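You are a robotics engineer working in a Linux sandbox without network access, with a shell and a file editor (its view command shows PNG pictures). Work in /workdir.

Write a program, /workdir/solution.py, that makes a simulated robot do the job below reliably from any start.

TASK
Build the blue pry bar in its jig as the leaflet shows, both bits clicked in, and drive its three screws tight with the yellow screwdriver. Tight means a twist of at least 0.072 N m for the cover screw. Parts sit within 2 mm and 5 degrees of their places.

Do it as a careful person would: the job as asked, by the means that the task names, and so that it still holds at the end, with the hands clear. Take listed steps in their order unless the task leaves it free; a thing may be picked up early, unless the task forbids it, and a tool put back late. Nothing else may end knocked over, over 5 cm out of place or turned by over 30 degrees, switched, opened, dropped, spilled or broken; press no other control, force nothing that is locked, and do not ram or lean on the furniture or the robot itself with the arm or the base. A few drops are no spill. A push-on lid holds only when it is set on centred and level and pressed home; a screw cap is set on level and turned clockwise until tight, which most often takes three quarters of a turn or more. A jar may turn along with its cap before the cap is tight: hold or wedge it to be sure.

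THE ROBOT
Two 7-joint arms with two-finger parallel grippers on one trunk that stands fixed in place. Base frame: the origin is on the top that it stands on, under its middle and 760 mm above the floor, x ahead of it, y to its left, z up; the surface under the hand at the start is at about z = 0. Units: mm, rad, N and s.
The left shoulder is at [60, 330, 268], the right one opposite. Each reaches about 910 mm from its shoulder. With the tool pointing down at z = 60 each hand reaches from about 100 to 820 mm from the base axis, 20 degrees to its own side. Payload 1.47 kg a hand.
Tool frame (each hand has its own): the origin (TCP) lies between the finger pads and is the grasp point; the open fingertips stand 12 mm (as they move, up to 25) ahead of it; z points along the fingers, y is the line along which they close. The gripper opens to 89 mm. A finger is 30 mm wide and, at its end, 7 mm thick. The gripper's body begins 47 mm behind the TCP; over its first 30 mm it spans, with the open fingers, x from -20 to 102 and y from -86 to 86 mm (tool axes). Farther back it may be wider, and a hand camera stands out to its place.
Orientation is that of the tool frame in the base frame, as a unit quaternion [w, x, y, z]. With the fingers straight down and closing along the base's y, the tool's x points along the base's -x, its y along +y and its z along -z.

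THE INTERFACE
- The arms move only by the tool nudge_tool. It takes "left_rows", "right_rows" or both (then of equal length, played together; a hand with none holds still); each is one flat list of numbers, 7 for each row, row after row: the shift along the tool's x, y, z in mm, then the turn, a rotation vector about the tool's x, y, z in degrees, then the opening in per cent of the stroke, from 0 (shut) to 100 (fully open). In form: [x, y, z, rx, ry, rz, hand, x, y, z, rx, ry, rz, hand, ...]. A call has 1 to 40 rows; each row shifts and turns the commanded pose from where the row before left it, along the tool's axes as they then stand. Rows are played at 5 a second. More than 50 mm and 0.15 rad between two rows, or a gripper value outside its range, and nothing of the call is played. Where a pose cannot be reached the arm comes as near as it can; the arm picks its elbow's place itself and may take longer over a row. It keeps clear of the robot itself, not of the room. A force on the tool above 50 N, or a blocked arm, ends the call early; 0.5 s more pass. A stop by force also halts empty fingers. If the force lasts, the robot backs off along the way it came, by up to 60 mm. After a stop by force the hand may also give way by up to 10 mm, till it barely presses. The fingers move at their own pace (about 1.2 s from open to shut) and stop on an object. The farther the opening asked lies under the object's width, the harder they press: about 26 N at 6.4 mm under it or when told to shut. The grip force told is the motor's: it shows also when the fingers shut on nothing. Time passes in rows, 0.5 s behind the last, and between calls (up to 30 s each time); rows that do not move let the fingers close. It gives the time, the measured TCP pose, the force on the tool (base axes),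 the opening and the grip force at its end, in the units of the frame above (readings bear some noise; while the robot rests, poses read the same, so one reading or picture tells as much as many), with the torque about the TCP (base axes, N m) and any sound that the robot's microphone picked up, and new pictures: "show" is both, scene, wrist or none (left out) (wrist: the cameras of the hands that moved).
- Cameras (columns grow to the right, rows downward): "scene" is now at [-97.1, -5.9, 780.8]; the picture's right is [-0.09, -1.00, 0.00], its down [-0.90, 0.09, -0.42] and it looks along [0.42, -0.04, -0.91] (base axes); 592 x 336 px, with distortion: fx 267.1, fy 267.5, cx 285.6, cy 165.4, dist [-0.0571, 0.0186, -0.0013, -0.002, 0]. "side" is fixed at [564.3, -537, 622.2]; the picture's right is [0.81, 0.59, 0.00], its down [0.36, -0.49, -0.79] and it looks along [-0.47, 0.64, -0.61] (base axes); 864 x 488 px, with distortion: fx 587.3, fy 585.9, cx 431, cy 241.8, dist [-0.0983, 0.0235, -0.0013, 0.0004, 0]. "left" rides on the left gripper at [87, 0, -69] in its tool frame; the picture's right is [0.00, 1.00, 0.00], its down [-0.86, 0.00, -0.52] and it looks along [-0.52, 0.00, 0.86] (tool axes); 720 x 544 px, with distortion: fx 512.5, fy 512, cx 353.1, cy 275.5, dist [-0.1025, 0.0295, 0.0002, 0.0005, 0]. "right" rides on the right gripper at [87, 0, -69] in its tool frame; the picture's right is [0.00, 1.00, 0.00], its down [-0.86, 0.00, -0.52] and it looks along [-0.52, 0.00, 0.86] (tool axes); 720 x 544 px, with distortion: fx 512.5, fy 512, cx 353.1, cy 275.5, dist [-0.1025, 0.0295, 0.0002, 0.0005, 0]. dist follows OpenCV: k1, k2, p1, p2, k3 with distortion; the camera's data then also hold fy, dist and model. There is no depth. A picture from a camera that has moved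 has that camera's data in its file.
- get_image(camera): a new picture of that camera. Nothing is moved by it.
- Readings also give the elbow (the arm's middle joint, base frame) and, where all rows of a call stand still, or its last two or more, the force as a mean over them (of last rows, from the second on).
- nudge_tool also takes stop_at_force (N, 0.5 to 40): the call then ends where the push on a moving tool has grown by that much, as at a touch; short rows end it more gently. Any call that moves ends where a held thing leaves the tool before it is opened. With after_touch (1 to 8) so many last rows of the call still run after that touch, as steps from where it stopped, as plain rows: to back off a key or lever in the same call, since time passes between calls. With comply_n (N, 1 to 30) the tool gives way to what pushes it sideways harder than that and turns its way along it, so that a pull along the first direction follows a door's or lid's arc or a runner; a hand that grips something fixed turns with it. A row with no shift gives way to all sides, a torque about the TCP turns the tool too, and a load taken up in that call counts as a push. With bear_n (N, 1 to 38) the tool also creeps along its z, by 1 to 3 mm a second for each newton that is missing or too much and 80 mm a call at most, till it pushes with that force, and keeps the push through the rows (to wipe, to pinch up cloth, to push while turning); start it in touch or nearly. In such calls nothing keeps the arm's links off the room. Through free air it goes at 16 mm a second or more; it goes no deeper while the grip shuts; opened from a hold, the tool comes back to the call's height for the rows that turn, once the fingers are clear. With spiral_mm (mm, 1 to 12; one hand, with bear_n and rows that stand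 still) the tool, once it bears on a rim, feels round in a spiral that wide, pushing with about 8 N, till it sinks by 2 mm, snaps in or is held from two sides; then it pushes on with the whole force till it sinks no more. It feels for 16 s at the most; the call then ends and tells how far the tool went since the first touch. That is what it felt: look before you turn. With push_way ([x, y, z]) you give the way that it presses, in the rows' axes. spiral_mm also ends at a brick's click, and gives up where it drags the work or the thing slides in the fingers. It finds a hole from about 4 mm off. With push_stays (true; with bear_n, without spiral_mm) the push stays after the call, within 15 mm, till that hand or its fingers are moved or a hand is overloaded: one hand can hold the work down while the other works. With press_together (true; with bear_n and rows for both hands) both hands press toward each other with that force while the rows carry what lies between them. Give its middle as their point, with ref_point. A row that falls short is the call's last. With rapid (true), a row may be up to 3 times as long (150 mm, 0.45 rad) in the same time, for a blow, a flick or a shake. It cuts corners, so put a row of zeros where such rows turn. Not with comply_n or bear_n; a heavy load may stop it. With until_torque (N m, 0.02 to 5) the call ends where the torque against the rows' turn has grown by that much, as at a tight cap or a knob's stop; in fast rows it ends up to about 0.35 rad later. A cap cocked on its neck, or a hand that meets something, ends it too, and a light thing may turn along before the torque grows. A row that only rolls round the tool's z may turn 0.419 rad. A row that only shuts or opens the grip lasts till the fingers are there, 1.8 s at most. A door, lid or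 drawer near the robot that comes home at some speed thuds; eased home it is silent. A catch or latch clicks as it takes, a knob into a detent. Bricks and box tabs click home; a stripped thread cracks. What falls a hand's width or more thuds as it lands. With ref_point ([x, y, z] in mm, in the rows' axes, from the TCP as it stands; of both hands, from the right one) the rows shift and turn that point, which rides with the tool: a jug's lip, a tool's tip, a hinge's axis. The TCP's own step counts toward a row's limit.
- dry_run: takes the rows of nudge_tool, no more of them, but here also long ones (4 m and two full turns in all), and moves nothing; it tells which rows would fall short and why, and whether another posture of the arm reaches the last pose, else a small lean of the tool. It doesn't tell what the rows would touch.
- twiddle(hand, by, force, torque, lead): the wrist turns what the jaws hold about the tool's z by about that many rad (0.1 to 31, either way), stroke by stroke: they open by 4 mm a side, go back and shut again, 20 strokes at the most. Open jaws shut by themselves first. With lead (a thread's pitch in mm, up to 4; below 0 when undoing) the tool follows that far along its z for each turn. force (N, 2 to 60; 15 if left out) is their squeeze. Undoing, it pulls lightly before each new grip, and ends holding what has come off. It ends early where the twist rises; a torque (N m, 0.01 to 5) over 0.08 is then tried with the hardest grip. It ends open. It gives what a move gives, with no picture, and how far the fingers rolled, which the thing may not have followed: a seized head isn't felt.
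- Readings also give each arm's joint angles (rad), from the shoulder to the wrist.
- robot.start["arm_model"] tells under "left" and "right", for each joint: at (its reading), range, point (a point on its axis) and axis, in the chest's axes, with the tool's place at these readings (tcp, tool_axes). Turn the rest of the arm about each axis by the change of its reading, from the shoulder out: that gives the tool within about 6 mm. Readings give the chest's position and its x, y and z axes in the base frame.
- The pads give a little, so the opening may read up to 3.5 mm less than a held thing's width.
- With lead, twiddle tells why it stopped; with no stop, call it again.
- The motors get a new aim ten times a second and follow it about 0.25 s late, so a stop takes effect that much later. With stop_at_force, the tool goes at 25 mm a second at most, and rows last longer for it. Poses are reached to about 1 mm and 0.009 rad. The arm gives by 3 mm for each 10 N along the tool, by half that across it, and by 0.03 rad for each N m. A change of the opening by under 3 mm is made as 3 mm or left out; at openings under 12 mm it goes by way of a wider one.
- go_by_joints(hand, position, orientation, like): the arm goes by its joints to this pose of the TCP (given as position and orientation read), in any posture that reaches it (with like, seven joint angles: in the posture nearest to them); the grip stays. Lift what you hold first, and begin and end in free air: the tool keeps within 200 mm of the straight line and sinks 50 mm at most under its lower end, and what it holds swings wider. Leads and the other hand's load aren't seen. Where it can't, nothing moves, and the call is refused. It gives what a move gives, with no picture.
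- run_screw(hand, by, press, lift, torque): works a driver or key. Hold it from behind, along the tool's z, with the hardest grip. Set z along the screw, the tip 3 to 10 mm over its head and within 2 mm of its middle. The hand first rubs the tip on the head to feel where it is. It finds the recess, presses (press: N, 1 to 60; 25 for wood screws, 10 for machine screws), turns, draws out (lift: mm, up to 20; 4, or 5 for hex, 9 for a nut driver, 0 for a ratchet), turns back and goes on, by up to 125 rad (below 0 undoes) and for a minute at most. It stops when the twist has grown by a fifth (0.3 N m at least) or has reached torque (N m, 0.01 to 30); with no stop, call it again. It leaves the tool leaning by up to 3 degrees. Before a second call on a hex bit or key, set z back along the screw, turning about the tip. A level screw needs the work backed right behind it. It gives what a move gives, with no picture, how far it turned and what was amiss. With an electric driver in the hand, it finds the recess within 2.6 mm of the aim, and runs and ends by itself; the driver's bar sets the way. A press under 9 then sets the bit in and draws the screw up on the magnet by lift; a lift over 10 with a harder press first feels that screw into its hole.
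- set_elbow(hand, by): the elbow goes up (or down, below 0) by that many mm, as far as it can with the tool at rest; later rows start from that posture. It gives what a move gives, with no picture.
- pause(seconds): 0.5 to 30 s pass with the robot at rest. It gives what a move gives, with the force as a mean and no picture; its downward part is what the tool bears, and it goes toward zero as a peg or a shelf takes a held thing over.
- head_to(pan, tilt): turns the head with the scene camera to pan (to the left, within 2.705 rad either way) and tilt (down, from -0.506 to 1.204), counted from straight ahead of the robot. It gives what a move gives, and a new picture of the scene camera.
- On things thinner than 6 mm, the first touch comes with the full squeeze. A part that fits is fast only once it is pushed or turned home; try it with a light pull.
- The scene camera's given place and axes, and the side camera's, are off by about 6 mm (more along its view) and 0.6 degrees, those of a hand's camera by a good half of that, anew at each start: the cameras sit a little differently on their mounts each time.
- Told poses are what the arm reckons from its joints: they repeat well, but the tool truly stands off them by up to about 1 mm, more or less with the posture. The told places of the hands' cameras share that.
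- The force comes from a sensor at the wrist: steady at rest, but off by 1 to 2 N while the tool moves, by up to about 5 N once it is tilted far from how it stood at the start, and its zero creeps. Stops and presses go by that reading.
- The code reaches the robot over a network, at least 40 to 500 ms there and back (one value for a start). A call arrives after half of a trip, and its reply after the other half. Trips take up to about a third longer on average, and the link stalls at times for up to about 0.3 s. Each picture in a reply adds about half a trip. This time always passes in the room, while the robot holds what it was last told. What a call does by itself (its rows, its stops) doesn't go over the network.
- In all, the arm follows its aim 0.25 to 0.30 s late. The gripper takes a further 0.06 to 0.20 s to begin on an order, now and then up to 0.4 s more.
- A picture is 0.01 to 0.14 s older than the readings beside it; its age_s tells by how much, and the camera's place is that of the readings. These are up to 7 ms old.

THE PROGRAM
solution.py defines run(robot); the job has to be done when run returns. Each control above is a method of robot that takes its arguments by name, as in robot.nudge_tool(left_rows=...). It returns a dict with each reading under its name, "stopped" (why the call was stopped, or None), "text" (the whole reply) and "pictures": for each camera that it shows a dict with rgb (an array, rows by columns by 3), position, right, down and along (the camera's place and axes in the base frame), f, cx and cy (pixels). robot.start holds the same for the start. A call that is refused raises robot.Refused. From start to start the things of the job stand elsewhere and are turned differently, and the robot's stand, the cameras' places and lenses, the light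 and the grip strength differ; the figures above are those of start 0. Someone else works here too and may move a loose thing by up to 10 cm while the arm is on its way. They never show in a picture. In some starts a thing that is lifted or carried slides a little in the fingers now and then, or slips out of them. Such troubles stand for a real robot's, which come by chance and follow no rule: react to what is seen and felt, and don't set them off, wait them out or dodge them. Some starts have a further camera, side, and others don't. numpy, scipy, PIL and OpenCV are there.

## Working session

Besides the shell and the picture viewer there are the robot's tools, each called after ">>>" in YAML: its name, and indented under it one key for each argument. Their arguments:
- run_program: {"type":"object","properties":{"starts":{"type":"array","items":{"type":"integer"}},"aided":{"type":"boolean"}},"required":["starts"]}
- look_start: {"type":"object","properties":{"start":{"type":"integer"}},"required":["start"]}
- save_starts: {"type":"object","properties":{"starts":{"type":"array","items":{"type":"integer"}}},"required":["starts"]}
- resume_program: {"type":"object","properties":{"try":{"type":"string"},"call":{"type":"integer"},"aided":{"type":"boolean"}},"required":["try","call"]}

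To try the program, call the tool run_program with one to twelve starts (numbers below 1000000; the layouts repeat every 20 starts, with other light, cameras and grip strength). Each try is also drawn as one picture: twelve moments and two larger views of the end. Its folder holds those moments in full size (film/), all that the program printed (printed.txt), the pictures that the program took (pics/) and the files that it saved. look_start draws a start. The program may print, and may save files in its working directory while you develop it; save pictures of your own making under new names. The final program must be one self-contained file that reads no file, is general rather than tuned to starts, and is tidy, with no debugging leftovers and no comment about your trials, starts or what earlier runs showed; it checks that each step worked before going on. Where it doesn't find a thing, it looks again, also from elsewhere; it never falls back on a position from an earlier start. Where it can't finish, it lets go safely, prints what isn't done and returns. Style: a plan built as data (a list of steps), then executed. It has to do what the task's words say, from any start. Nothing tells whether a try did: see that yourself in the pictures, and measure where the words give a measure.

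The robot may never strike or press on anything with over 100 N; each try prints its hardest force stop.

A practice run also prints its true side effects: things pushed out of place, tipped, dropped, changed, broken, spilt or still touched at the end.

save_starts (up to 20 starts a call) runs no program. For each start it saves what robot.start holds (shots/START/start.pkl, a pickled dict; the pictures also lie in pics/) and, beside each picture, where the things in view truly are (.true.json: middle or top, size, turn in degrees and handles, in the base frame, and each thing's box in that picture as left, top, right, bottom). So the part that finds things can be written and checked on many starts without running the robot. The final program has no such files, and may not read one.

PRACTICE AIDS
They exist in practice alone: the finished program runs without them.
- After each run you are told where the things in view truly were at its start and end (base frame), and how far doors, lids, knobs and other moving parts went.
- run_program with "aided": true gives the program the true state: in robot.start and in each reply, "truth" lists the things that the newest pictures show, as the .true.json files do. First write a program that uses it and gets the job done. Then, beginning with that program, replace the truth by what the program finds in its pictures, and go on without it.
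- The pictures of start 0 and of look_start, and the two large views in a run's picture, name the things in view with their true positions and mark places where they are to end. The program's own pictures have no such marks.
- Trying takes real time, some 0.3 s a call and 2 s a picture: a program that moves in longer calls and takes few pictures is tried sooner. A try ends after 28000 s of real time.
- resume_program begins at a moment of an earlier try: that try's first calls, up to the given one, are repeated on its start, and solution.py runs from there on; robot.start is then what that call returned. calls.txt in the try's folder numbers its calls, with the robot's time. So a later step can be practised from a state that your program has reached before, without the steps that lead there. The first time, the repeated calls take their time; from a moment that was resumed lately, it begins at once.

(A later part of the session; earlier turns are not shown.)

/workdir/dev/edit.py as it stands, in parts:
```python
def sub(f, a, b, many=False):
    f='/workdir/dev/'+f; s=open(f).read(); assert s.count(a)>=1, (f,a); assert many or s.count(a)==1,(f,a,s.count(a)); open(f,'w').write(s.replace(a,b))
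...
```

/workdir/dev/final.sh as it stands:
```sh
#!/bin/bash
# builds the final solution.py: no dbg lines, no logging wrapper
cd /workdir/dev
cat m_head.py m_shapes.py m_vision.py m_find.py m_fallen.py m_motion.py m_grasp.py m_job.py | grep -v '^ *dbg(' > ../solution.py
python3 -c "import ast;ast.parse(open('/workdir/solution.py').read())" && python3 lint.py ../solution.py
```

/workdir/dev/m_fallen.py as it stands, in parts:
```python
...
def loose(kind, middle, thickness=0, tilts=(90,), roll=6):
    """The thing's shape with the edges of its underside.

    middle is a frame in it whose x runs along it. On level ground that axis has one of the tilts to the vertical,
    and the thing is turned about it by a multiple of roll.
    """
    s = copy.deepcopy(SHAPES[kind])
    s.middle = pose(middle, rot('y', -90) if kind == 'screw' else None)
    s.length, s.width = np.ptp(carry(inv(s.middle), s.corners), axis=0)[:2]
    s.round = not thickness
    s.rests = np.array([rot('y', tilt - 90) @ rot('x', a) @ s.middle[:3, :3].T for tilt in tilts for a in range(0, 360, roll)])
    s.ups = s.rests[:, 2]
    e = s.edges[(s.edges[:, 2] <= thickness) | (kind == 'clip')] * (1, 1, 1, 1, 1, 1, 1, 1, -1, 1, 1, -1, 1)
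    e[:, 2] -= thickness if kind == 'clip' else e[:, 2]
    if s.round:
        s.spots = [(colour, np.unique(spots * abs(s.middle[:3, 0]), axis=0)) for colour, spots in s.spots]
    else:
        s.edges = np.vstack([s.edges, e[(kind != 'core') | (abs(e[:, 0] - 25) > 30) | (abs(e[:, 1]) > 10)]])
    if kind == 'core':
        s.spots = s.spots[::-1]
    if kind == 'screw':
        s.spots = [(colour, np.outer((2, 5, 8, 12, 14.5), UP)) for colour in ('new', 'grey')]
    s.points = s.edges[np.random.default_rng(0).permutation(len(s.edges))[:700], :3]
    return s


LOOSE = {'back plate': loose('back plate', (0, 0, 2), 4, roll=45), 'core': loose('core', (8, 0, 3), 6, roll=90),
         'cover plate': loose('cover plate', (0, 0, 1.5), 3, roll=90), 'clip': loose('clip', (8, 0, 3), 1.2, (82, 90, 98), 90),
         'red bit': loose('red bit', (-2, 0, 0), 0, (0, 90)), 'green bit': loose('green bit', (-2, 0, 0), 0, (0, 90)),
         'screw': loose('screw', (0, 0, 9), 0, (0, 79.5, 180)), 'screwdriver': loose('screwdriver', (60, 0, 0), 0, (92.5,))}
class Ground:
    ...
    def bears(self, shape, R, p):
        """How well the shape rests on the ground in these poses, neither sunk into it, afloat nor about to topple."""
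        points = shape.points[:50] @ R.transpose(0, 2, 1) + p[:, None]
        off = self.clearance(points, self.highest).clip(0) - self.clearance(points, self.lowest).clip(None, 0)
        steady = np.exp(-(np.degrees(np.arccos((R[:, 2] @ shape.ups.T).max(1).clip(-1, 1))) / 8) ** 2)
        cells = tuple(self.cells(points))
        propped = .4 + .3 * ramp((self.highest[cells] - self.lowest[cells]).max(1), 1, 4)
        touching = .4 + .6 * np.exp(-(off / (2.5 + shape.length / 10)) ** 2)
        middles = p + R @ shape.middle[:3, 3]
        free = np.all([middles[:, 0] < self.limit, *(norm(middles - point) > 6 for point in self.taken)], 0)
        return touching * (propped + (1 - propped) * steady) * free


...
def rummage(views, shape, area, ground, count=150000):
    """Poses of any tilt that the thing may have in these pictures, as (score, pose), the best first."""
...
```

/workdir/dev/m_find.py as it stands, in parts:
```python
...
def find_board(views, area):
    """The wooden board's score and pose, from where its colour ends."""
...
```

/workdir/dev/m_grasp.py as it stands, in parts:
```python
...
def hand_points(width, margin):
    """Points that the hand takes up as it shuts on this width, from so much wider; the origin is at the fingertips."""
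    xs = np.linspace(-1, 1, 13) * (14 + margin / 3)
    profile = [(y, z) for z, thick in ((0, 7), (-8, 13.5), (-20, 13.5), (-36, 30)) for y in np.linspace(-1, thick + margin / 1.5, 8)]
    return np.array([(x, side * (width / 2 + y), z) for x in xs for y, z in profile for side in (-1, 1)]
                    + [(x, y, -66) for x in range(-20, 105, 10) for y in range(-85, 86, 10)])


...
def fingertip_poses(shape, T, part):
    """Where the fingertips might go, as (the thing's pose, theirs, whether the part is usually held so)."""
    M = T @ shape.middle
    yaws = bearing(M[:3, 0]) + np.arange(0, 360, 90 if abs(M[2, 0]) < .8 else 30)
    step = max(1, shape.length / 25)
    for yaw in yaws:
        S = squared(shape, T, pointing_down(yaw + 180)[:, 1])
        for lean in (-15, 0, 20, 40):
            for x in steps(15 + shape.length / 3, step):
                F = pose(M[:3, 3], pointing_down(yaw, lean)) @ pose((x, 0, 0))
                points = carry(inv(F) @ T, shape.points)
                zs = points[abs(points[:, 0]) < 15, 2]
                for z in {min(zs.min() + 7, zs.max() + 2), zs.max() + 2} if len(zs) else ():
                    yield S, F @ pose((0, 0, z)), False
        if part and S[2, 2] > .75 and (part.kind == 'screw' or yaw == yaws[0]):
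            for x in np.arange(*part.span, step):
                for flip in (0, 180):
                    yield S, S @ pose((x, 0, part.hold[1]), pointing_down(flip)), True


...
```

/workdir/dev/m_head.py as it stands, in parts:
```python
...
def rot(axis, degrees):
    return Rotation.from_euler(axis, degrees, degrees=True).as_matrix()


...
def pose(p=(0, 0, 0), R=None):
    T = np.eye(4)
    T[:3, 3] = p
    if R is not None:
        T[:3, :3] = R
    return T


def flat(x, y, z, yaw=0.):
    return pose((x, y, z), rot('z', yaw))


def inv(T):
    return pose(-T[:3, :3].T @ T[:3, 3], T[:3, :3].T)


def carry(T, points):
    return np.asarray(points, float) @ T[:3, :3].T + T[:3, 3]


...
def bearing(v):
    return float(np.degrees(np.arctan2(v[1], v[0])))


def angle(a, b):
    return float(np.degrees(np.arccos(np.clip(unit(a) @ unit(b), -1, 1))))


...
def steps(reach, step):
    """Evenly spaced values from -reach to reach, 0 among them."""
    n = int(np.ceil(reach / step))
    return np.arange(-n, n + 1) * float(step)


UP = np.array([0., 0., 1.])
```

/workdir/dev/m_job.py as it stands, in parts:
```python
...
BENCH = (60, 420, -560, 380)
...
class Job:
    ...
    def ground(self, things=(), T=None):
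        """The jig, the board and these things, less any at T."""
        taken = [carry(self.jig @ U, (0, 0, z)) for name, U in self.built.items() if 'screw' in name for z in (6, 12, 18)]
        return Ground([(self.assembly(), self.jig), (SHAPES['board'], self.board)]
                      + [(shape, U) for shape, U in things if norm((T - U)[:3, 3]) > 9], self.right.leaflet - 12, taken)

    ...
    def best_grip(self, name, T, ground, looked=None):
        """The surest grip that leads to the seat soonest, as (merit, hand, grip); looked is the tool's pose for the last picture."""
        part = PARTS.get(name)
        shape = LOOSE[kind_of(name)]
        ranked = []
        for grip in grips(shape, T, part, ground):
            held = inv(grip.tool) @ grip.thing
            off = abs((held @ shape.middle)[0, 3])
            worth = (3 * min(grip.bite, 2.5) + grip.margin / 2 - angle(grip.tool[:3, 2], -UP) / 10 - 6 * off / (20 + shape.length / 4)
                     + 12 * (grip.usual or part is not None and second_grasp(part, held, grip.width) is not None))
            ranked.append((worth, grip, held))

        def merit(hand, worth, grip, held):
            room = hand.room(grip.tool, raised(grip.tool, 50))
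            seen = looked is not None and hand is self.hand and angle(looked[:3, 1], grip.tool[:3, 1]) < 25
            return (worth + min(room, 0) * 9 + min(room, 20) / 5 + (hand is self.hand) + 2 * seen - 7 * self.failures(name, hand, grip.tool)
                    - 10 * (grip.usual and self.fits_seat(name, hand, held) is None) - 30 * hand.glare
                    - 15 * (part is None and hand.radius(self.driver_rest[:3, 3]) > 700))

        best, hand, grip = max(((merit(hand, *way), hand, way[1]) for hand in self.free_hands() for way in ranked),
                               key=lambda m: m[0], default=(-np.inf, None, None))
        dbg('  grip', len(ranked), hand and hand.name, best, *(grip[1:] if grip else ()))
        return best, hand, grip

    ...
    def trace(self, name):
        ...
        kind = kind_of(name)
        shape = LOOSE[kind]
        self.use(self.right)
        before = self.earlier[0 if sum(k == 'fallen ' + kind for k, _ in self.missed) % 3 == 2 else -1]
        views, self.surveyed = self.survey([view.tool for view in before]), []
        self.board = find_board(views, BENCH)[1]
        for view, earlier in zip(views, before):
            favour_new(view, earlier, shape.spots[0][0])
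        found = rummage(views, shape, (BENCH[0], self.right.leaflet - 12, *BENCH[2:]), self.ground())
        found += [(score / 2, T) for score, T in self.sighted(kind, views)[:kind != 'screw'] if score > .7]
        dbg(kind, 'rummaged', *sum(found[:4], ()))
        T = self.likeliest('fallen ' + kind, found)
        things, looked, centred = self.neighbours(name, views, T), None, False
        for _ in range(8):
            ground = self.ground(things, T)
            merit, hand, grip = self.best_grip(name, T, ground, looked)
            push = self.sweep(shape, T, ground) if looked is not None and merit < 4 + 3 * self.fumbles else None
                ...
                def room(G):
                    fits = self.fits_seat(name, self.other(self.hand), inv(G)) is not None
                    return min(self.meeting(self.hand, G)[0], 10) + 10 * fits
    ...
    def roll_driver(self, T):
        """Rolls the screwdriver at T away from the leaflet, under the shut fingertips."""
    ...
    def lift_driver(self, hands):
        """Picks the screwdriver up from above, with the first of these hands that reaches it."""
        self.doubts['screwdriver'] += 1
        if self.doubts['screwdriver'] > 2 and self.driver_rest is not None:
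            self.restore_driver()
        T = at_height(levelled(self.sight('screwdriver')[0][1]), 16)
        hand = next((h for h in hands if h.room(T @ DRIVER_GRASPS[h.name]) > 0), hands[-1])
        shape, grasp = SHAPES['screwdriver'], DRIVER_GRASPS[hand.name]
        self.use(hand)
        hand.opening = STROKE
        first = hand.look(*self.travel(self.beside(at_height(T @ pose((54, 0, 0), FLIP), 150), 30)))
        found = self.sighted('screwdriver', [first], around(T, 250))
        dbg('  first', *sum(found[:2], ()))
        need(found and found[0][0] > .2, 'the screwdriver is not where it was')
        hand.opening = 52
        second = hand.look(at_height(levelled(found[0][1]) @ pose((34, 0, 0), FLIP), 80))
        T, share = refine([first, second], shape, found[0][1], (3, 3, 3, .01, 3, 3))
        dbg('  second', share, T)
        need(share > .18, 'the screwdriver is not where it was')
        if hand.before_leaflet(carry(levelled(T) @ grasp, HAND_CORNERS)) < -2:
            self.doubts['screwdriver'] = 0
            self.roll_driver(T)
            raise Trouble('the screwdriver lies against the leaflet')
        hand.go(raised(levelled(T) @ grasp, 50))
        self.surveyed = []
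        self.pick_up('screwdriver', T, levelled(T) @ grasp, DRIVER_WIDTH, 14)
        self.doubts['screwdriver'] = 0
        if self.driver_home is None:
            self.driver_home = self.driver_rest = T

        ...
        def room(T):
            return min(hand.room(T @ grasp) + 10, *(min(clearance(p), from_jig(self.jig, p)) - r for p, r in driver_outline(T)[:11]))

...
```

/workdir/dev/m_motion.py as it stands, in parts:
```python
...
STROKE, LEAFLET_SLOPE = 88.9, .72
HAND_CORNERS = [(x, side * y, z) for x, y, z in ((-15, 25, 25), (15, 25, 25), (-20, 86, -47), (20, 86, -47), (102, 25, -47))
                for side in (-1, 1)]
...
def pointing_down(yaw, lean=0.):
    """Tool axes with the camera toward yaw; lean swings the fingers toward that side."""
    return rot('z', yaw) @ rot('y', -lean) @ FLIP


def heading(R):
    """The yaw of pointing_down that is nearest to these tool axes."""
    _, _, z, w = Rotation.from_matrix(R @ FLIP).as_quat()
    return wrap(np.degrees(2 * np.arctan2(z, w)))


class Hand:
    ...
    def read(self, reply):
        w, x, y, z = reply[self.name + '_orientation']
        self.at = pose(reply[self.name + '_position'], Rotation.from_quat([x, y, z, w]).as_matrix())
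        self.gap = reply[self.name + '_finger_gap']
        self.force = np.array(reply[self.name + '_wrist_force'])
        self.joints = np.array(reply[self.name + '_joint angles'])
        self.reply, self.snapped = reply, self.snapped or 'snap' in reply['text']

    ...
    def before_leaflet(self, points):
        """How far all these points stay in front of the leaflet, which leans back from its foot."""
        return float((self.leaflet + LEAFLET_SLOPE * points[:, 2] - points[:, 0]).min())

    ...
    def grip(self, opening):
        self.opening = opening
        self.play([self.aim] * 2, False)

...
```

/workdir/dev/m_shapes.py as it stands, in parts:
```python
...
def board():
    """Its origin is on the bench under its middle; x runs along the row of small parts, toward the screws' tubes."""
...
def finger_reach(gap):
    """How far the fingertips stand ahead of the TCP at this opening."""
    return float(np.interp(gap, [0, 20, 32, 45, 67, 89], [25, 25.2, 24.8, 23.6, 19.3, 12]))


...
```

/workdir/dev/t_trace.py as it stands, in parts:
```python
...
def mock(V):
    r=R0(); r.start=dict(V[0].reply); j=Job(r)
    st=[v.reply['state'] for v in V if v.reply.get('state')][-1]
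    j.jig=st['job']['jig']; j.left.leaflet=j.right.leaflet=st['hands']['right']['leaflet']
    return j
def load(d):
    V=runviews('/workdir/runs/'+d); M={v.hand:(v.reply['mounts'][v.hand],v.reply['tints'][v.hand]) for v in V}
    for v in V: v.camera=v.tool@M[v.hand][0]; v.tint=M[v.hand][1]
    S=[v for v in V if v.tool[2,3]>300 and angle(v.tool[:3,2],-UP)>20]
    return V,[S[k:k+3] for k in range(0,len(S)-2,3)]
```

```bash
cd /workdir; for s in 484; do echo == $s; sed -n '/step 5/,$p' runs/046_start$s/dbg.txt | grep -v " jig \|first\|home\|survey" | cut -c1-130 | head -120; done
```

```text
== 484
#53 == step 5 x_foot cpu 14
#55   second 0.56 [161.5 -478.8 17.4|0.0 2.4 -1.3]
#59   gripped 0.71 33.60 [-0.5, -0.1, 0.6] [203.5 -479.5 32.2|179.9 -0.1 -1.3]
#73   on top [0.0, 0.3, 0.6] [0.8 -0.3 2.2|-0.0 0.3 -0.1]
#75   rolled [-1.4, 1.9, 10.8] [-35.7 -1.9 -2.4|0.2 0.0 -0.0]
#76 == step 6 (True,) cpu 16
#88   second 0.45 [303.7 -206.5 17.1|0.0 2.0 -91.9]
#91   on top [-0.2, 0.2, 0.9] [-0.6 0.4 -3.4|-0.2 0.0 0.2]
#92   pressing [-0.5, 1.1, 7.5] [-0.9 0.5 -3.2|-0.3 -0.1 0.2]
#93   rolled [0.2, 0.3, -0.2] [49.7 0.4 0.4|0.1 -0.1 0.2]
#94 TROUBLE the screwdriver lies against the leaflet 
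#108   second 0.26 [280.6 -206.2 17.2|0.0 0.1 -89.9]
#111 TROUBLE a finger met something at the screwdriver 
#120   second 0.25 [281.2 -208.4 19.4|0.1 -0.3 -90.0]
#123 TROUBLE a finger met something at the screwdriver 
#139 screwdriver rummaged 0.47 [278.2 -207.3 18.2|-144.1 2.7 -90.4] 0.47 [278.7 -207.6 17.0|-144.5 2.8 -90.6] 0.47 [278.7 -207.6 1
#139   grip 95 right 13.31 [278.9 -265.9 51.8|180.0 15.0 89.6] 19.02 12 1.56 False False
#142   close 0.54 [279.4 -207.2 16.6|149.3 2.8 -90.6] 0.53 [279.4 -207.2 16.4|149.2 2.7 -90.6] 0.53 [279.4 -207.2 16.5|149.6 2.8 -
#142   grip 80 right 10.51 [275.8 -283.0 48.9|180.0 15.0 89.4] 13.16 12 0.36 False False
#146   gripped 2.94 0.00 [2.6, -2.1, 6.9] [279.9 -281.5 54.3|179.4 14.8 89.1]
#146 TROUBLE the fingers missed the screwdriver 
#157 screwdriver rummaged 0.47 [280.8 -206.3 19.5|-144.8 3.0 -93.6] 0.47 [281.0 -206.6 18.3|-145.0 3.0 -93.6] 0.47 [280.9 -206.3 1
#157   grip 64 right 11.47 [278.7 -259.3 45.1|-180.0 15.0 -94.3] 23.88 12 1.41 False False
#161   close 0.31 [283.9 -196.6 18.1|-75.5 3.0 -93.8] 0.31 [283.6 -196.9 18.7|-77.5 2.9 -93.7] 0.31 [283.8 -196.8 18.1|-76.9 3.0 -
#161   grip 95 right 17.33 [280.7 -248.3 39.9|-180.0 0.0 -93.8] 29.62 12 2.17 False True
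#166   gripped -0.08 32.80 [-2.3, 0.2, 8.7] [281.2 -247.9 40.5|179.0 -0.0 -93.5]
#178   second 0.46 [170.0 -478.9 17.1|0.1 2.5 -0.0]
#182   gripped -0.33 33.60 [-0.3, 0.9, -0.1] [211.9 -479.1 30.9|-179.9 0.0 -0.1]
#183 meeting right [270.2 -15.2 211.1|180.0 88.8 -90.0]
#188   driver 0.48 [0.0 -0.0 -0.6|-0.0 -0.3 0.2]
#191   taken 29.60 [1.7, -1.0, 1.0]
#198 meeting left [274.0 23.6 176.1|-179.8 45.0 80.3]
#203   driver 0.61 [0.2 0.4 0.1|-0.0 0.4 -0.4]
#206   taken 33.60 [0.1, 0.3, 0.2]
#217 == step 7 return_driver cpu 73
#228   second 0.35 [229.8 -117.3 22.7|-0.2 -0.8 69.7]
#231 TROUBLE a finger met something at the screwdriver 
#240   second 0.31 [228.2 -118.8 20.5|-0.1 -1.9 68.6]
#243 TROUBLE a finger met something at the screwdriver 
#259 screwdriver rummaged 0.38 [233.7 -118.2 33.3|144.0 2.0 70.1] 0.38 [229.4 -117.0 32.0|168.2 2.6 67.3] 0.37 [229.7 -116.8 31.1|
#259   grip 240 right 16.48 [250.4 -67.9 44.3|180.0 -20.0 68.0] 32.02 12 2.75 False True
#262   close 0.33 [233.3 -119.2 34.5|-100.4 3.4 70.2] 0.33 [233.1 -119.1 33.6|-101.1 2.8 70.1] 0.33 [233.2 -118.8 33.7|-101.6 2.7 
#262   grip 329 right 20.48 [253.0 -62.6 46.3|180.0 0.0 70.2] 30.98 12 6.05 False False
#266   gripped 0.83 33.60 [0.0, 0.4, 0.3] [252.8 -63.0 47.1|180.0 0.0 70.0]
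#278   second 0.46 [167.0 -487.0 17.7|0.0 2.1 1.4]
#282   gripped 0.89 33.60 [0.0, 0.8, 0.4] [208.8 -486.4 32.7|-180.0 0.1 1.5]
#292 == step 8 (False,) cpu 112
#294   second 0.63 [283.6 -205.1 17.2|0.0 2.5 -90.3]
#297 TROUBLE a finger met something at the screwdriver 
#306   second 0.64 [283.6 -205.0 17.6|0.1 2.7 -90.4]
#309 TROUBLE a finger met something at the screwdriver 
#320 screwdriver rummaged 0.50 [283.2 -206.3 16.6|-43.4 2.7 -90.6] 0.49 [283.1 -206.3 16.8|-42.6 2.8 -90.6] 0.48 [283.2 -206.3 16.
#320   grip 158 right 9.03 [281.8 -253.6 45.7|180.0 -20.0 88.9] 20.20 12 1.32 False True
#323   close 0.51 [282.4 -205.1 17.7|-35.5 3.1 -90.4] 0.51 [282.2 -205.3 16.8|-35.9 2.8 -90.3] 0.50 [282.4 -205.2 17.4|-35.9 3.0 -
#323   grip 202 right 14.70 [281.6 -265.1 42.9|180.0 0.0 89.6] 30.05 12 0.91 False True
#328   gripped -1.56 32.40 [-3.6, 0.5, 6.2] [282.7 -264.5 40.8|-179.8 -0.2 89.6]
#330 TROUBLE the right hand stopped short: stopped in row 23 (right hand): the held thing left the tool; the commanded pose is now
#342 screwdriver rummaged 0.22 [259.8 -527.1 20.4|42.1 2.7 132.0] 0.22 [259.8 -527.1 20.4|42.1 2.7 132.0] 0.22 [259.6 -527.1 20.5|
#342   grip 326 right 17.79 [225.6 -488.2 23.7|180.0 0.0 -48.0] 33.52 12 8.51 False False
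#345   close 0.38 [261.2 -524.4 16.3|156.1 1.9 132.5] 0.38 [261.2 -524.5 16.6|156.6 2.2 132.5] 0.38 [261.2 -524.5 16.7|156.8 2.1 1
#345   grip 313 right 19.10 [231.5 -492.4 23.7|180.0 0.0 -47.5] 34.10 12 5.74 False False
#349   gripped 0.99 29.60 [0.0, 1.0, 2.2] [231.4 -492.7 25.0|180.0 0.1 -47.5]
#361   second 0.26 [158.4 -479.7 17.4|0.0 2.2 0.3]
#365   gripped 0.40 29.60 [-0.4, 0.4, -0.2] [200.7 -479.6 31.9|-179.9 -0.0 0.5]
#369 == step 9 return_driver cpu 167
#375   second 0.16 [303.3 -61.0 23.9|-0.1 -0.1 91.9]
#375 TROUBLE the screwdriver is not where it was 
#384   second 0.38 [304.9 -64.0 19.9|-0.1 -0.5 92.3]
#387   on top [-0.3, 0.5, 0.7] [-0.6 0.2 2.8|0.1 0.1 -0.1]
#388   pressing [-0.1, -2.3, 5.6] [-1.5 0.1 3.3|0.2 0.1 0.0]
#389   rolled [-0.4, -0.1, -0.1] [49.1 0.3 6.5|0.1 0.1 -0.1]
#390 TROUBLE the screwdriver lies against the leaflet 
#399   second 0.55 [306.6 -62.3 18.0|0.0 2.7 92.3]
#402   on top [-0.5, 0.0, 0.5] [-0.0 -0.5 0.8|-0.2 0.0 0.1]
#403   pressing [-1.1, -1.0, 5.0] [-0.3 -0.2 1.9|-0.2 0.0 0.1]
#404   rolled [-0.2, 0.2, 0.1] [49.5 -0.6 3.8|-0.2 0.0 0.1]
#405 TROUBLE the screwdriver lies against the leaflet 
#414   second 0.58 [305.0 -62.0 17.0|0.1 2.2 92.6]
#417   on top [-0.8, 0.3, 1.0] [-0.5 0.6 1.4|-0.2 0.0 0.3]
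#418   pressing [-1.2, -2.8, 7.2] [-0.5 0.7 1.4|-0.1 -0.1 0.1]
#419   rolled [-0.8, 0.3, 0.2] [49.7 0.4 4.6|-0.1 -0.0 -0.1]
#420 TROUBLE the screwdriver lies against the leaflet 
#429   second 0.67 [301.0 -60.4 17.4|0.0 1.9 87.3]
#432   on top [-0.7, 0.7, 0.9] [0.0 0.2 2.1|0.0 0.2 0.1]
#433   pressing [-2.1, -1.8, 7.7] [-0.2 0.2 2.1|0.0 0.2 0.1]
#434   rolled [-0.7, 0.5, 0.6] [49.9 0.2 5.3|0.0 0.1 0.1]
#435 TROUBLE the screwdriver lies against the leaflet 
#435 == step 10 recover cpu 195
#442 == step 11 slide_jig_back cpu 197
#442 slide right [-98.7 0.0 28.5|180.0 -20.0 0.0] 42.74
#447   lifted 6.60 0.60
#448   lifted 9.40 1.80
#449   slid [-50.1, 3.0, -0.0] [-48.9, 3.0, 2.4] [4.5, 0.8, -8.1] 66.40 False
#453 == step 12 return_driver cpu 201
#455   second 0.48 [305.0 -59.9 16.8|0.1 2.6 91.1]
#458   on top [-0.7, 0.3, 1.0] [-0.4 -0.1 0.7|0.1 0.0 -0.0]
#459   pressing [-2.4, -2.1, 8.1] [-0.5 -0.1 0.7|0.1 0.0 -0.0]
#460   rolled [-0.8, 0.3, 0.5] [49.0 -0.4 4.5|-0.0 -0.1 -0.0]
#461 TROUBLE the screwdriver lies against the leaflet 
#470   second 0.22 [308.7 -53.6 20.7|-0.1 -0.5 97.8]
#473   on top [-1.4, 0.5, 1.1] [-0.2 0.2 3.0|-0.0 -0.1 0.3]
#474   pressing [-1.9, -2.7, 7.7] [-0.1 0.2 3.1|-0.0 -0.1 0.3]
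#475   rolled [-1.4, 0.2, 0.5] [49.7 0.7 6.9|-0.2 0.1 0.1]
#476 TROUBLE the screwdriver lies against the leaflet 
#485   second 0.30 [306.8 -55.2 16.9|0.1 -0.6 93.3]
#488   on top [-0.9, 0.4, 1.3] [-0.2 0.4 0.8|0.1 0.0 -0.1]
#489   pressing [-2.5, -2.1, 7.9] [-0.4 0.4 0.9|0.1 0.0 -0.1]
#490   rolled [-1.3, 0.5, 0.7] [48.9 -0.2 4.5|0.1 -0.1 -0.1]
#491 TROUBLE the screwdriver lies against the leaflet 
#500   second 0.50 [304.3 -50.4 17.5|0.0 1.7 93.9]
#503   on top [-1.3, 0.3, 1.2] [-0.1 -0.1 2.1|0.1 0.1 0.2]
#504   pressing [-2.9, -2.0, 8.0] [-0.1 -0.1 2.1|0.1 0.1 0.2]
#505   rolled [-1.0, 0.6, 0.4] [49.4 -0.1 5.8|0.0 0.0 0.2]
#506 TROUBLE the screwdriver lies against the leaflet 
#515   second 0.39 [306.0 -51.8 16.9|-0.1 1.7 92.0]
#518   on top [-1.0, 0.7, 1.0] [-0.6 -0.2 0.9|0.0 0.0 0.3]
#519   pressing [-2.5, -1.9, 7.6] [-0.8 -0.2 1.0|0.0 0.0 0.3]
#520   rolled [-1.0, 0.7, 0.7] [48.6 -0.6 4.6|0.0 0.0 0.3]
#521 TROUBLE the screwdriver lies against the leaflet 
#521 == step 13 clear_hands cpu 225
```

```bash
cd /workdir; for s in 495 487 493; do echo == $s; sed -n '/step 5/,$p' runs/046_start$s/dbg.txt | grep -v " jig \|first\|home\|survey\|driver 0\|meeting" | cut -c1-130 | head -70; done
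```

```text
== 495
#34 == step 5 x_foot cpu 6
#41   second 0.26 [278.4 -114.1 18.4|-0.0 1.0 -99.5]
#45   gripped 1.09 28.90 [-0.5, -0.3, 0.5] [264.8 -197.3 33.6|179.9 0.1 -99.7]
#53   on top [0.1, 0.2, 0.7] [-0.4 -0.0 1.7|0.2 0.0 -0.2]
#55   rolled [0.0, 3.1, 13.7] [-38.6 -1.8 -2.2|0.3 -0.0 0.1]
#56 == step 6 (True,) cpu 8
#68   second 0.34 [312.7 -115.6 18.5|0.0 1.5 -93.2]
#71   on top [-0.2, -0.5, 0.1] [-0.1 0.5 -0.4|-0.1 -0.1 -0.1]
#72   pressing [-1.7, 1.3, 5.4] [-0.7 1.8 0.1|-0.3 -0.2 -0.2]
#73   rolled [0.4, -0.2, -0.5] [49.1 -0.0 3.4|-0.1 -0.1 -0.1]
#74 TROUBLE the screwdriver lies against the leaflet 
#88   second 0.38 [294.6 -114.3 14.6|0.1 1.2 -90.4]
#92   gripped 0.21 28.90 [-0.9, -0.4, 0.5] [294.6 -198.9 29.0|179.8 -0.0 -90.3]
#101   taken 33.30 [-0.1, -0.9, -0.4]
#112 == step 7 return_driver cpu 15
#124   second 0.61 [227.6 -97.7 15.5|-0.2 -3.6 72.0]
#128   gripped 0.72 29.20 [0.0, -0.3, 0.5] [253.7 -18.2 30.3|-179.9 0.1 72.0]
#138 == step 8 (False,) cpu 21
#145   second 0.60 [279.1 -114.3 17.4|-0.0 2.3 -99.2]
#149   gripped 0.31 33.70 [-0.7, 0.2, -0.4] [272.6 -155.5 31.7|179.9 -0.1 -99.2]
#153 == step 9 return_driver cpu 23
#165   second 0.58 [266.2 31.3 19.7|0.1 2.8 -85.3]
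#169   gripped 0.42 28.10 [-0.7, -0.6, 0.8] [272.9 -52.2 34.3|179.9 -0.1 -85.2]
#179 == step 10 ('end',) cpu 27
#183 TRUE end pry bar leaflet [441.0, -48.0, 133.0] -87.00 0
#183 TRUE end cross screwdriver [262.0, -217.0, 15.0] -101.00 0
#183 TRUE end cross screwdriver [254.0, -435.0, 11.0] 3.00 0
#183 LEAFLET 352.00
#183 == step 11 slide_jig_back cpu 27
#192 slide right [-56.7 0.0 28.5|180.0 -20.0 0.0] 33.19
#197   lifted 11.50 0.80
#198   slid [-34.4, -37.3, -0.0] [-33.3, -38.1, 1.4] [2.4, 2.7, -10.3] 65.90 False
#202 == step 12 return_driver cpu 31
#202 == step 13 clear_hands cpu 33
== 487
#23 == step 5 x_foot cpu 3
#30   second 0.62 [343.4 -68.0 16.6|0.0 3.2 -103.0]
#34   gripped 0.21 29.60 [0.7, 0.4, 0.5] [324.6 -149.5 31.0|-180.0 -0.2 -102.9]
#42   on top [0.2, 0.6, 0.5] [-0.6 0.4 3.0|-0.3 -0.1 -0.3]
#44   rolled [2.4, 3.2, 10.9] [-40.7 0.0 -0.7|-0.1 -0.3 -0.3]
#45 == step 6 (True,) cpu 5
#57   second 0.30 [365.7 -69.4 17.2|-0.0 0.6 -90.5]
#60   on top [0.2, 0.2, -0.2] [0.3 0.7 0.4|0.0 -0.1 -0.1]
#61   pressing [-2.2, -0.1, 5.6] [0.6 1.4 0.8|-0.1 -0.1 -0.2]
#62   rolled [-0.1, -0.4, 2.0] [49.2 1.0 3.4|0.0 -0.2 -0.1]
#63 TROUBLE the screwdriver lies against the leaflet 
#77   second 0.59 [344.0 -67.8 16.1|-0.0 2.4 -90.7]
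#81   gripped 0.31 29.60 [0.6, 0.1, 0.6] [343.3 -151.9 30.7|-179.9 0.2 -90.6]
#90   taken 33.60 [-2.4, -0.4, 0.5]
#101 == step 7 return_driver cpu 11
#112   second 0.66 [251.9 -138.9 15.2|-0.0 0.7 67.8]
#115 TROUBLE a finger met something at the screwdriver 
#124   second 0.57 [252.2 -138.7 15.6|-0.0 0.3 67.6]
#127 TROUBLE a finger met something at the screwdriver 
#143 screwdriver rummaged 0.35 [250.3 -140.4 20.2|-96.6 2.2 67.2] 0.35 [250.2 -140.4 20.6|-95.8 2.5 67.2] 0.31 [250.8 -140.3 19.8|
#143   grip 230 right 16.42 [265.3 -108.3 42.0|180.0 0.0 67.7] 29.48 12 2.65 False True
#146   close 0.28 [250.0 -139.4 16.8|-21.6 1.9 66.6] 0.27 [249.8 -139.4 18.0|-20.7 2.7 66.5] 0.26 [249.7 -139.2 18.2|-22.9 2.5 66.
#146   grip 204 right 17.04 [290.4 -47.1 32.9|180.0 0.0 66.6] 27.25 12 3.04 False False
#150   gripped 1.23 27.60 [0.9, 0.2, 0.1] [289.7 -46.9 34.1|179.8 -0.0 66.5]
#167   second 0.57 [340.0 -66.2 15.8|-0.0 2.4 -100.7]
#171   gripped 0.08 29.30 [0.3, -0.1, 0.2] [323.9 -149.3 30.2|-180.0 -0.2 -100.7]
#181 == step 8 (False,) cpu 49
#188   second 0.69 [343.6 -68.9 16.6|-0.0 2.6 -103.2]
#192   gripped -0.26 33.60 [0.5, 0.2, 0.0] [334.8 -109.8 30.4|179.8 -0.0 -103.3]
#196 == step 9 return_driver cpu 51
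#208   second 0.11 [221.9 14.7 20.5|-0.0 0.2 -66.2]
#208 TROUBLE the screwdriver is not where it was 
#217   second 0.28 [222.5 14.5 21.7|0.0 -0.4 -66.1]
#220 TROUBLE a finger met something at the screwdriver 
#236 screwdriver rummaged 0.35 [225.6 11.5 35.8|-115.8 5.3 -69.2] 0.35 [225.6 11.5 35.8|-115.8 5.3 -69.2] 0.35 [225.2 11.2 35.0|-1
#236   grip 318 right 16.42 [239.2 -21.1 40.2|180.0 0.0 112.5] 32.34 12 9.19 False False
#239   close 0.24 [225.0 8.5 38.4|-114.0 6.3 -66.4] 0.23 [225.2 8.7 38.7|-114.6 6.4 -66.5] 0.23 [225.2 8.7 38.7|-114.6 6.4 -66.5]
#239   grip 337 right 18.42 [239.6 -23.4 40.0|180.0 0.0 113.6] 33.13 12 13.74 False False
#243   gripped 0.13 33.60 [-0.1, 0.4, 1.1] [239.2 -23.2 40.5|-179.9 0.1 113.5]
#260   second 0.51 [340.1 -61.6 16.3|-0.0 2.7 -103.0]
#264   gripped 0.72 29.60 [0.1, -0.2, 0.2] [321.2 -143.6 31.1|-179.9 0.1 -103.0]
#274 == step 10 ('end',) cpu 101
#278 TRUE end cross screwdriver [319.0, -169.0, 8.0] -104.00 173
#278 TRUE end pry bar leaflet [475.0, 0.0, 133.0] -90.00 0
#278 TRUE end cross screwdriver [304.0, -385.0, 11.0] 3.00 0
#278 TRUE end flat screwdriver [309.0, -435.0, 11.0] -2.00 0
#278 LEAFLET 380.00
#278 == step 11 slide_jig_back cpu 101
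#278 == step 12 return_driver cpu 101
#282 == step 13 clear_hands cpu 102
== 493
#23 == step 5 x_foot cpu 3
#30   second 0.67 [329.6 -109.4 17.5|-0.0 2.8 -91.1]
#34   gripped 0.68 29.20 [-0.2, -0.1, 0.4] [328.4 -194.6 32.4|-180.0 -0.2 -91.0]
#42   on top [0.0, 0.3, 0.7] [-0.5 -0.7 2.2|-0.1 0.1 -0.1]
#44   rolled [1.1, 2.3, 11.9] [-39.0 -2.2 -2.2|0.1 -0.1 -0.0]
#45 == step 6 (True,) cpu 5
#57   second 0.30 [367.0 -110.9 17.7|0.0 -0.4 -91.5]
#60   on top [0.0, 0.2, 0.2] [0.2 1.1 1.1|-0.1 0.3 -0.0]
#61   pressing [-1.3, 1.8, 5.4] [-0.0 1.9 1.5|-0.3 0.2 -0.0]
#62   rolled [0.1, 1.1, 2.1] [50.3 0.8 3.7|-0.2 0.0 -0.0]
#63 TROUBLE the screwdriver lies against the leaflet 
#77   second 0.72 [344.1 -110.3 17.4|-0.1 3.0 -90.5]
#81   gripped -0.60 29.20 [-0.1, 0.1, 0.7] [344.2 -194.7 31.0|179.8 -0.2 -90.5]
#90   taken 33.60 [-0.4, -0.3, 0.2]
#101 == step 7 return_driver cpu 12
#112   second 0.38 [373.0 -91.4 18.7|-0.3 -1.4 111.7]
#116   gripped -0.07 29.60 [0.2, 0.8, 2.4] [343.0 -13.5 32.6|-180.0 0.0 111.8]
#126 == step 8 (False,) cpu 17
#133   second 0.30 [327.2 -108.6 18.7|0.0 0.9 -91.2]
#137   gripped -0.41 34.40 [0.1, 0.5, -0.1] [326.6 -151.0 32.4|-179.7 -0.2 -91.5]
#141 == step 9 return_driver cpu 19
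#153   second 0.35 [251.5 -67.2 21.2|-0.1 -0.6 85.5]
#157   gripped 1.99 29.60 [0.2, -0.4, 3.2] [258.9 15.6 37.6|179.8 -0.1 85.4]
#167 == step 10 ('end',) cpu 25
#171 TRUE end cross screwdriver [329.0, -214.0, 15.0] -91.00 0
#171 TRUE end pry bar leaflet [498.0, -52.0, 133.0] -89.00 0
#171 TRUE end cross screwdriver [304.0, -435.0, 11.0] 3.00 0
#171 LEAFLET 406.00
#171 == step 11 slide_jig_back cpu 25
#171 == step 12 return_driver cpu 25
#175 == step 13 clear_hands cpu 27
```

```bash
cd /workdir; cat > /tmp/e5.py <<'EOF'
exec(open('/workdir/dev/edit.py').read())
sub('m_job.py', """            self.doubts['screwdriver'] = 0
            self.roll_driver(T)
""", """            self.roll_driver(T)
""")
sub('m_motion.py', "((-15, 25, 25), (15, 25, 25),", "((-15, 12, 25), (15, 12, 25),")
sub('m_job.py', """            ranked.append((worth, grip, held))
""", """            hand_itself = carry(grip.tool, hand_points(round(grip.width), grip.margin) + finger_reach(grip.width) * UP)
            ranked.append((worth + 4 * min(self.right.before_leaflet(hand_itself), 0), grip, held))
""")
sub('m_grasp.py', """        for lean in (-15, 0, 20, 40):
            for x in steps(15 + shape.length / 3, step):
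                F = pose(M[:3, 3], pointing_down(yaw, lean)) @ pose((x, 0, 0))
""", """        for lean, roll in [(-15, 0), (0, 0), (20, 0), (40, 0)] + [(0, -15), (0, 15)] * (part is None):
            for x in steps(15 + shape.length / 3, step):
                F = pose(M[:3, 3], pointing_down(yaw, lean) @ rot('x', roll)) @ pose((x, 0, 0))
""")
sub('m_fallen.py', """    s.round = not thickness
""", """    s.round, s.from_leaflet = not thickness, 0 if kind == 'screwdriver' else 12
""")
sub('m_fallen.py', "middles[:, 0] < self.limit,", "middles[:, 0] < self.limit - shape.from_leaflet,")
sub('m_job.py', "self.right.leaflet - 12, taken)", "self.right.leaflet, taken)")
sub('m_job.py', "(BENCH[0], self.right.leaflet - 12, *BENCH[2:])", "(BENCH[0], self.right.leaflet - shape.from_leaflet, *BENCH[2:])")
EOF
python3 /tmp/e5.py; dev/final.sh; cat dev/tools.py | head -40; cat > /tmp/t5.py <<'EOF'
exec(open('/workdir/dev/t_trace.py').read())
import time
V,S=load('046_start484')
j=mock(V); st=[v.reply['state'] for v in V if v.reply.get('state')][-1]
for h in (j.left,j.right): h.glare=0
j.hand=j.right; j.driver_rest=st['job']['driver_rest']
views=S[-1]; j.board=find_board(views,BENCH)[1]; print(j.board[:3,3],j.right.leaflet, views[0].n)
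shape=LOOSE['screwdriver']
t=time.time()
found=rummage(views,shape,(BENCH[0],j.right.leaflet,*BENCH[2:]),j.ground()); print([(round(s,2),T[:3,3].round(1),round(bearing(T[:3,0]))) for s,T in found[:3]],time.time()-t)
for x,yaw in ((306,92),(311,90),(300,88),(311,-90)):
    T=flat(x,-52 if yaw>0 else 100,17,yaw)@pose(R=rot('y',2.6)); t=time.time()
    m,h,g=j.best_grip('screwdriver',T,j.ground())
    print(x,yaw,round(m,1),h.name,(inv(T)@g.tool)[:3,3].round(1),'tilt',round(angle(g.tool[:3,2],-UP)),'heading',round(heading(g.tool[:3,:3])),np.round(g[2:],1),'room',round(h.room(g.tool),1),round(time.time()-t,1))
EOF
OMP_NUM_THREADS=1 timeout 500 python3 -u /tmp/t5.py
```

```text
lines 2388 longest 140 over 140: 0
import pickle,glob,os,sys,json,time
D='/workdir/dev/'
for m in ['m_head','m_shapes','m_vision','m_find','m_fallen','m_motion','m_grasp','m_job']:
    if os.path.exists(D+m+'.py'): exec(compile(open(D+m+'.py').read(),D+m+'.py','exec'))
MOUNT0=pose((87,0,-69),rot('y',-31.17)@rot('z',90))
def told(p):
    U,_,Vt=np.linalg.svd(np.array([p['right'],p['down'],p['along']]).T); return pose(p['position'],U@Vt)
def oldview(f,cam=None,gap=88.9):
    r=pickle.load(open(f,'rb')); p=list(r['pictures'].values())[0]
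    v=View(p,told(p)@inv(MOUNT0),gap,MOUNT0,np.zeros(2))
    if cam is not None: v.camera=cam
    return v
def overlay(v,items,scale=2,crop=None,gamma=1):
    im=cv2.resize((255*(v.rgb/255.)**gamma).astype(np.uint8),None,fx=scale,fy=scale,interpolation=cv2.INTER_CUBIC); allu=[]
    for k,(S,T) in enumerate(items):
        P,Tn=v.edges(S,T,[o for j,o in enumerate(items) if j!=k])
        if not len(P): continue
        uv,n=v.normals(T,P,Tn); a,st=v.seek(uv,n,2)
        for u,ok in zip(uv,(abs(a)<1)&(st>7)):
            cv2.circle(im,tuple(int(x) for x in np.round(((u+.5)*scale-.5)*16)),18,(0,255,0) if ok else (255,0,255),-1,cv2.LINE_AA,4)
        allu.append(uv)
    if crop is not None and allu:
        u=np.vstack(allu)*scale; c=(u.min(0)+u.max(0))/2; w,h=crop
        x0=int(np.clip(c[0]-w/2,0,max(0,im.shape[1]-w))); y0=int(np.clip(c[1]-h/2,0,max(0,im.shape[0]-h))); im=im[y0:y0+h,x0:x0+w]
    return im
def tile(ims,cols,f='/tmp/a.png'):
    h=max(i.shape[0] for i in ims); w=max(i.shape[1] for i in ims); m=np.zeros((h*((len(ims)+cols-1)//cols),w*cols,3),np.uint8)
    for k,i in enumerate(ims): m[k//cols*h:k//cols*h+i.shape[0],k%cols*w:k%cols*w+i.shape[1]]=i
    cv2.imwrite(f,m[:,:,::-1])
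def label(im,t):
    im=np.ascontiguousarray(im); cv2.putText(im,t,(4,14),0,.5,(255,255,255),1,cv2.LINE_AA); return im
def show(T): return '[%s | %s]'%(' '.join('%.2f'%x for x in T[:3,3]),' '.join('%.2f'%x for x in Rotation.from_matrix(T[:3,:3]).as_euler('xyz',degrees=True)))
def runviews(d):
    out=[]
    for f in sorted(glob.glob(d+'/v*.pkl')):
        r=pickle.load(open(f,'rb'))
        for c,p in r['pictures'].items():
            if c not in('left','right'): continue
            p=dict(p,rgb=cv2.imdecode(p['rgb'],1))
            w,x,y,z=r[c+'_orientation']; T=pose(r[c+'_position'],Rotation.from_quat([x,y,z,w]).as_matrix())
[ 1.98944282e+02  3.49733148e+01 -1.59102931e-01] 318.0 511
[(0.52, array([305.7, -52.5,  17.6]), 92), (0.52, array([305.7, -52.5,  17.6]), 92), (0.52, array([305.7, -52.5,  17.6]), 92)] 5.347930192947388
306 92 10.7 right [81.8 24.5 26.8] tilt 15 heading -178 [44.8 12.   1.1  0.   0. ] room 33.7 0.7
311 90 10.7 right [81.8 24.5 26.8] tilt 15 heading -180 [44.8 12.   1.1  0.   0. ] room 25.7 0.7
300 88 10.7 right [81.8 24.5 26.8] tilt 15 heading 178 [44.8 12.   1.1  0.   0. ] room 33.6 0.6
311 -90 9.3 right [66.7 -9.3 33. ] tilt 15 heading -90 [22.7 12.   0.4  0.   0. ] room 16.9 0.7
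```

```bash
cd /workdir; ls; ls dev; wc -l dev/m_*.py solution.py; cat /tmp/t5.py
```

```text
bak
dev
pics
runs
shots
solution.py
start0
an1.py
ba0.py
ba1.py
ba_drv.py
ba_jig.pkl
ba_tray.pkl
base0.py
brief.py
build.sh
cal1.pkl
cal1.py
cal2.py
call.py
edit.py
final.sh
lay.py
layouts.pkl
lint.py
logwrap.py
m_fallen.py
m_find.py
m_grasp.py
m_head.py
m_job.py
m_job_draft.py
m_job_v1.py
m_job_v2.py
m_job_v3.py
m_motion.py
m_shapes.py
m_vision.py
mont.py
motion0.py
mounts.pkl
resume.sh
short.sh
sum.sh
t_allheld.py
t_bar.py
t_bitheld.py
t_board.py
t_clipheld.py
t_close.py
t_fallen.py
t_find.py
t_fold.py
t_grip.py
t_grip2.py
t_heads.py
t_held.py
t_hyp.py
t_hyp2.py
t_leaf.py
t_leaf2.py
t_room.py
t_room2.py
t_room3.py
t_seated.py
t_seated2.py
t_seated3.py
t_sgrip.py
t_short.py
t_sight.py
t_tilt.py
t_trace.py
t_truth.py
t_twist.py
t_weight.py
tools.py
vis0.py
x_collect.py
x_drag.py
x_drive.py
x_driver.py
x_drop.py
x_hand.py
x_meet.py
x_out.py
x_probe.py
x_reach.py
x_reach2.py
x_reach3.py
x_slide.py
x_slip.py
   202 dev/m_fallen.py
   197 dev/m_find.py
   106 dev/m_grasp.py
    83 dev/m_head.py
  1155 dev/m_job.py
   240 dev/m_job_draft.py
   589 dev/m_job_v1.py
   711 dev/m_job_v2.py
   816 dev/m_job_v3.py
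   216 dev/m_motion.py
   266 dev/m_shapes.py
   205 dev/m_vision.py
  2388 solution.py
  7174 total
exec(open('/workdir/dev/t_trace.py').read())
import time
V,S=load('046_start484')
j=mock(V); st=[v.reply['state'] for v in V if v.reply.get('state')][-1]
for h in (j.left,j.right): h.glare=0
j.hand=j.right; j.driver_rest=st['job']['driver_rest']
views=S[-1]; j.board=find_board(views,BENCH)[1]; print(j.board[:3,3],j.right.leaflet, views[0].n)
shape=LOOSE['screwdriver']
t=time.time()
found=rummage(views,shape,(BENCH[0],j.right.leaflet,*BENCH[2:]),j.ground()); print([(round(s,2),T[:3,3].round(1),round(bearing(T[:3,0]))) for s,T in found[:3]],time.time()-t)
for x,yaw in ((306,92),(311,90),(300,88),(311,-90)):
    T=flat(x,-52 if yaw>0 else 100,17,yaw)@pose(R=rot('y',2.6)); t=time.time()
    m,h,g=j.best_grip('screwdriver',T,j.ground())
    print(x,yaw,round(m,1),h.name,(inv(T)@g.tool)[:3,3].round(1),'tilt',round(angle(g.tool[:3,2],-UP)),'heading',round(heading(g.tool[:3,:3])),np.round(g[2:],1),'room',round(h.room(g.tool),1),round(time.time()-t,1))
```

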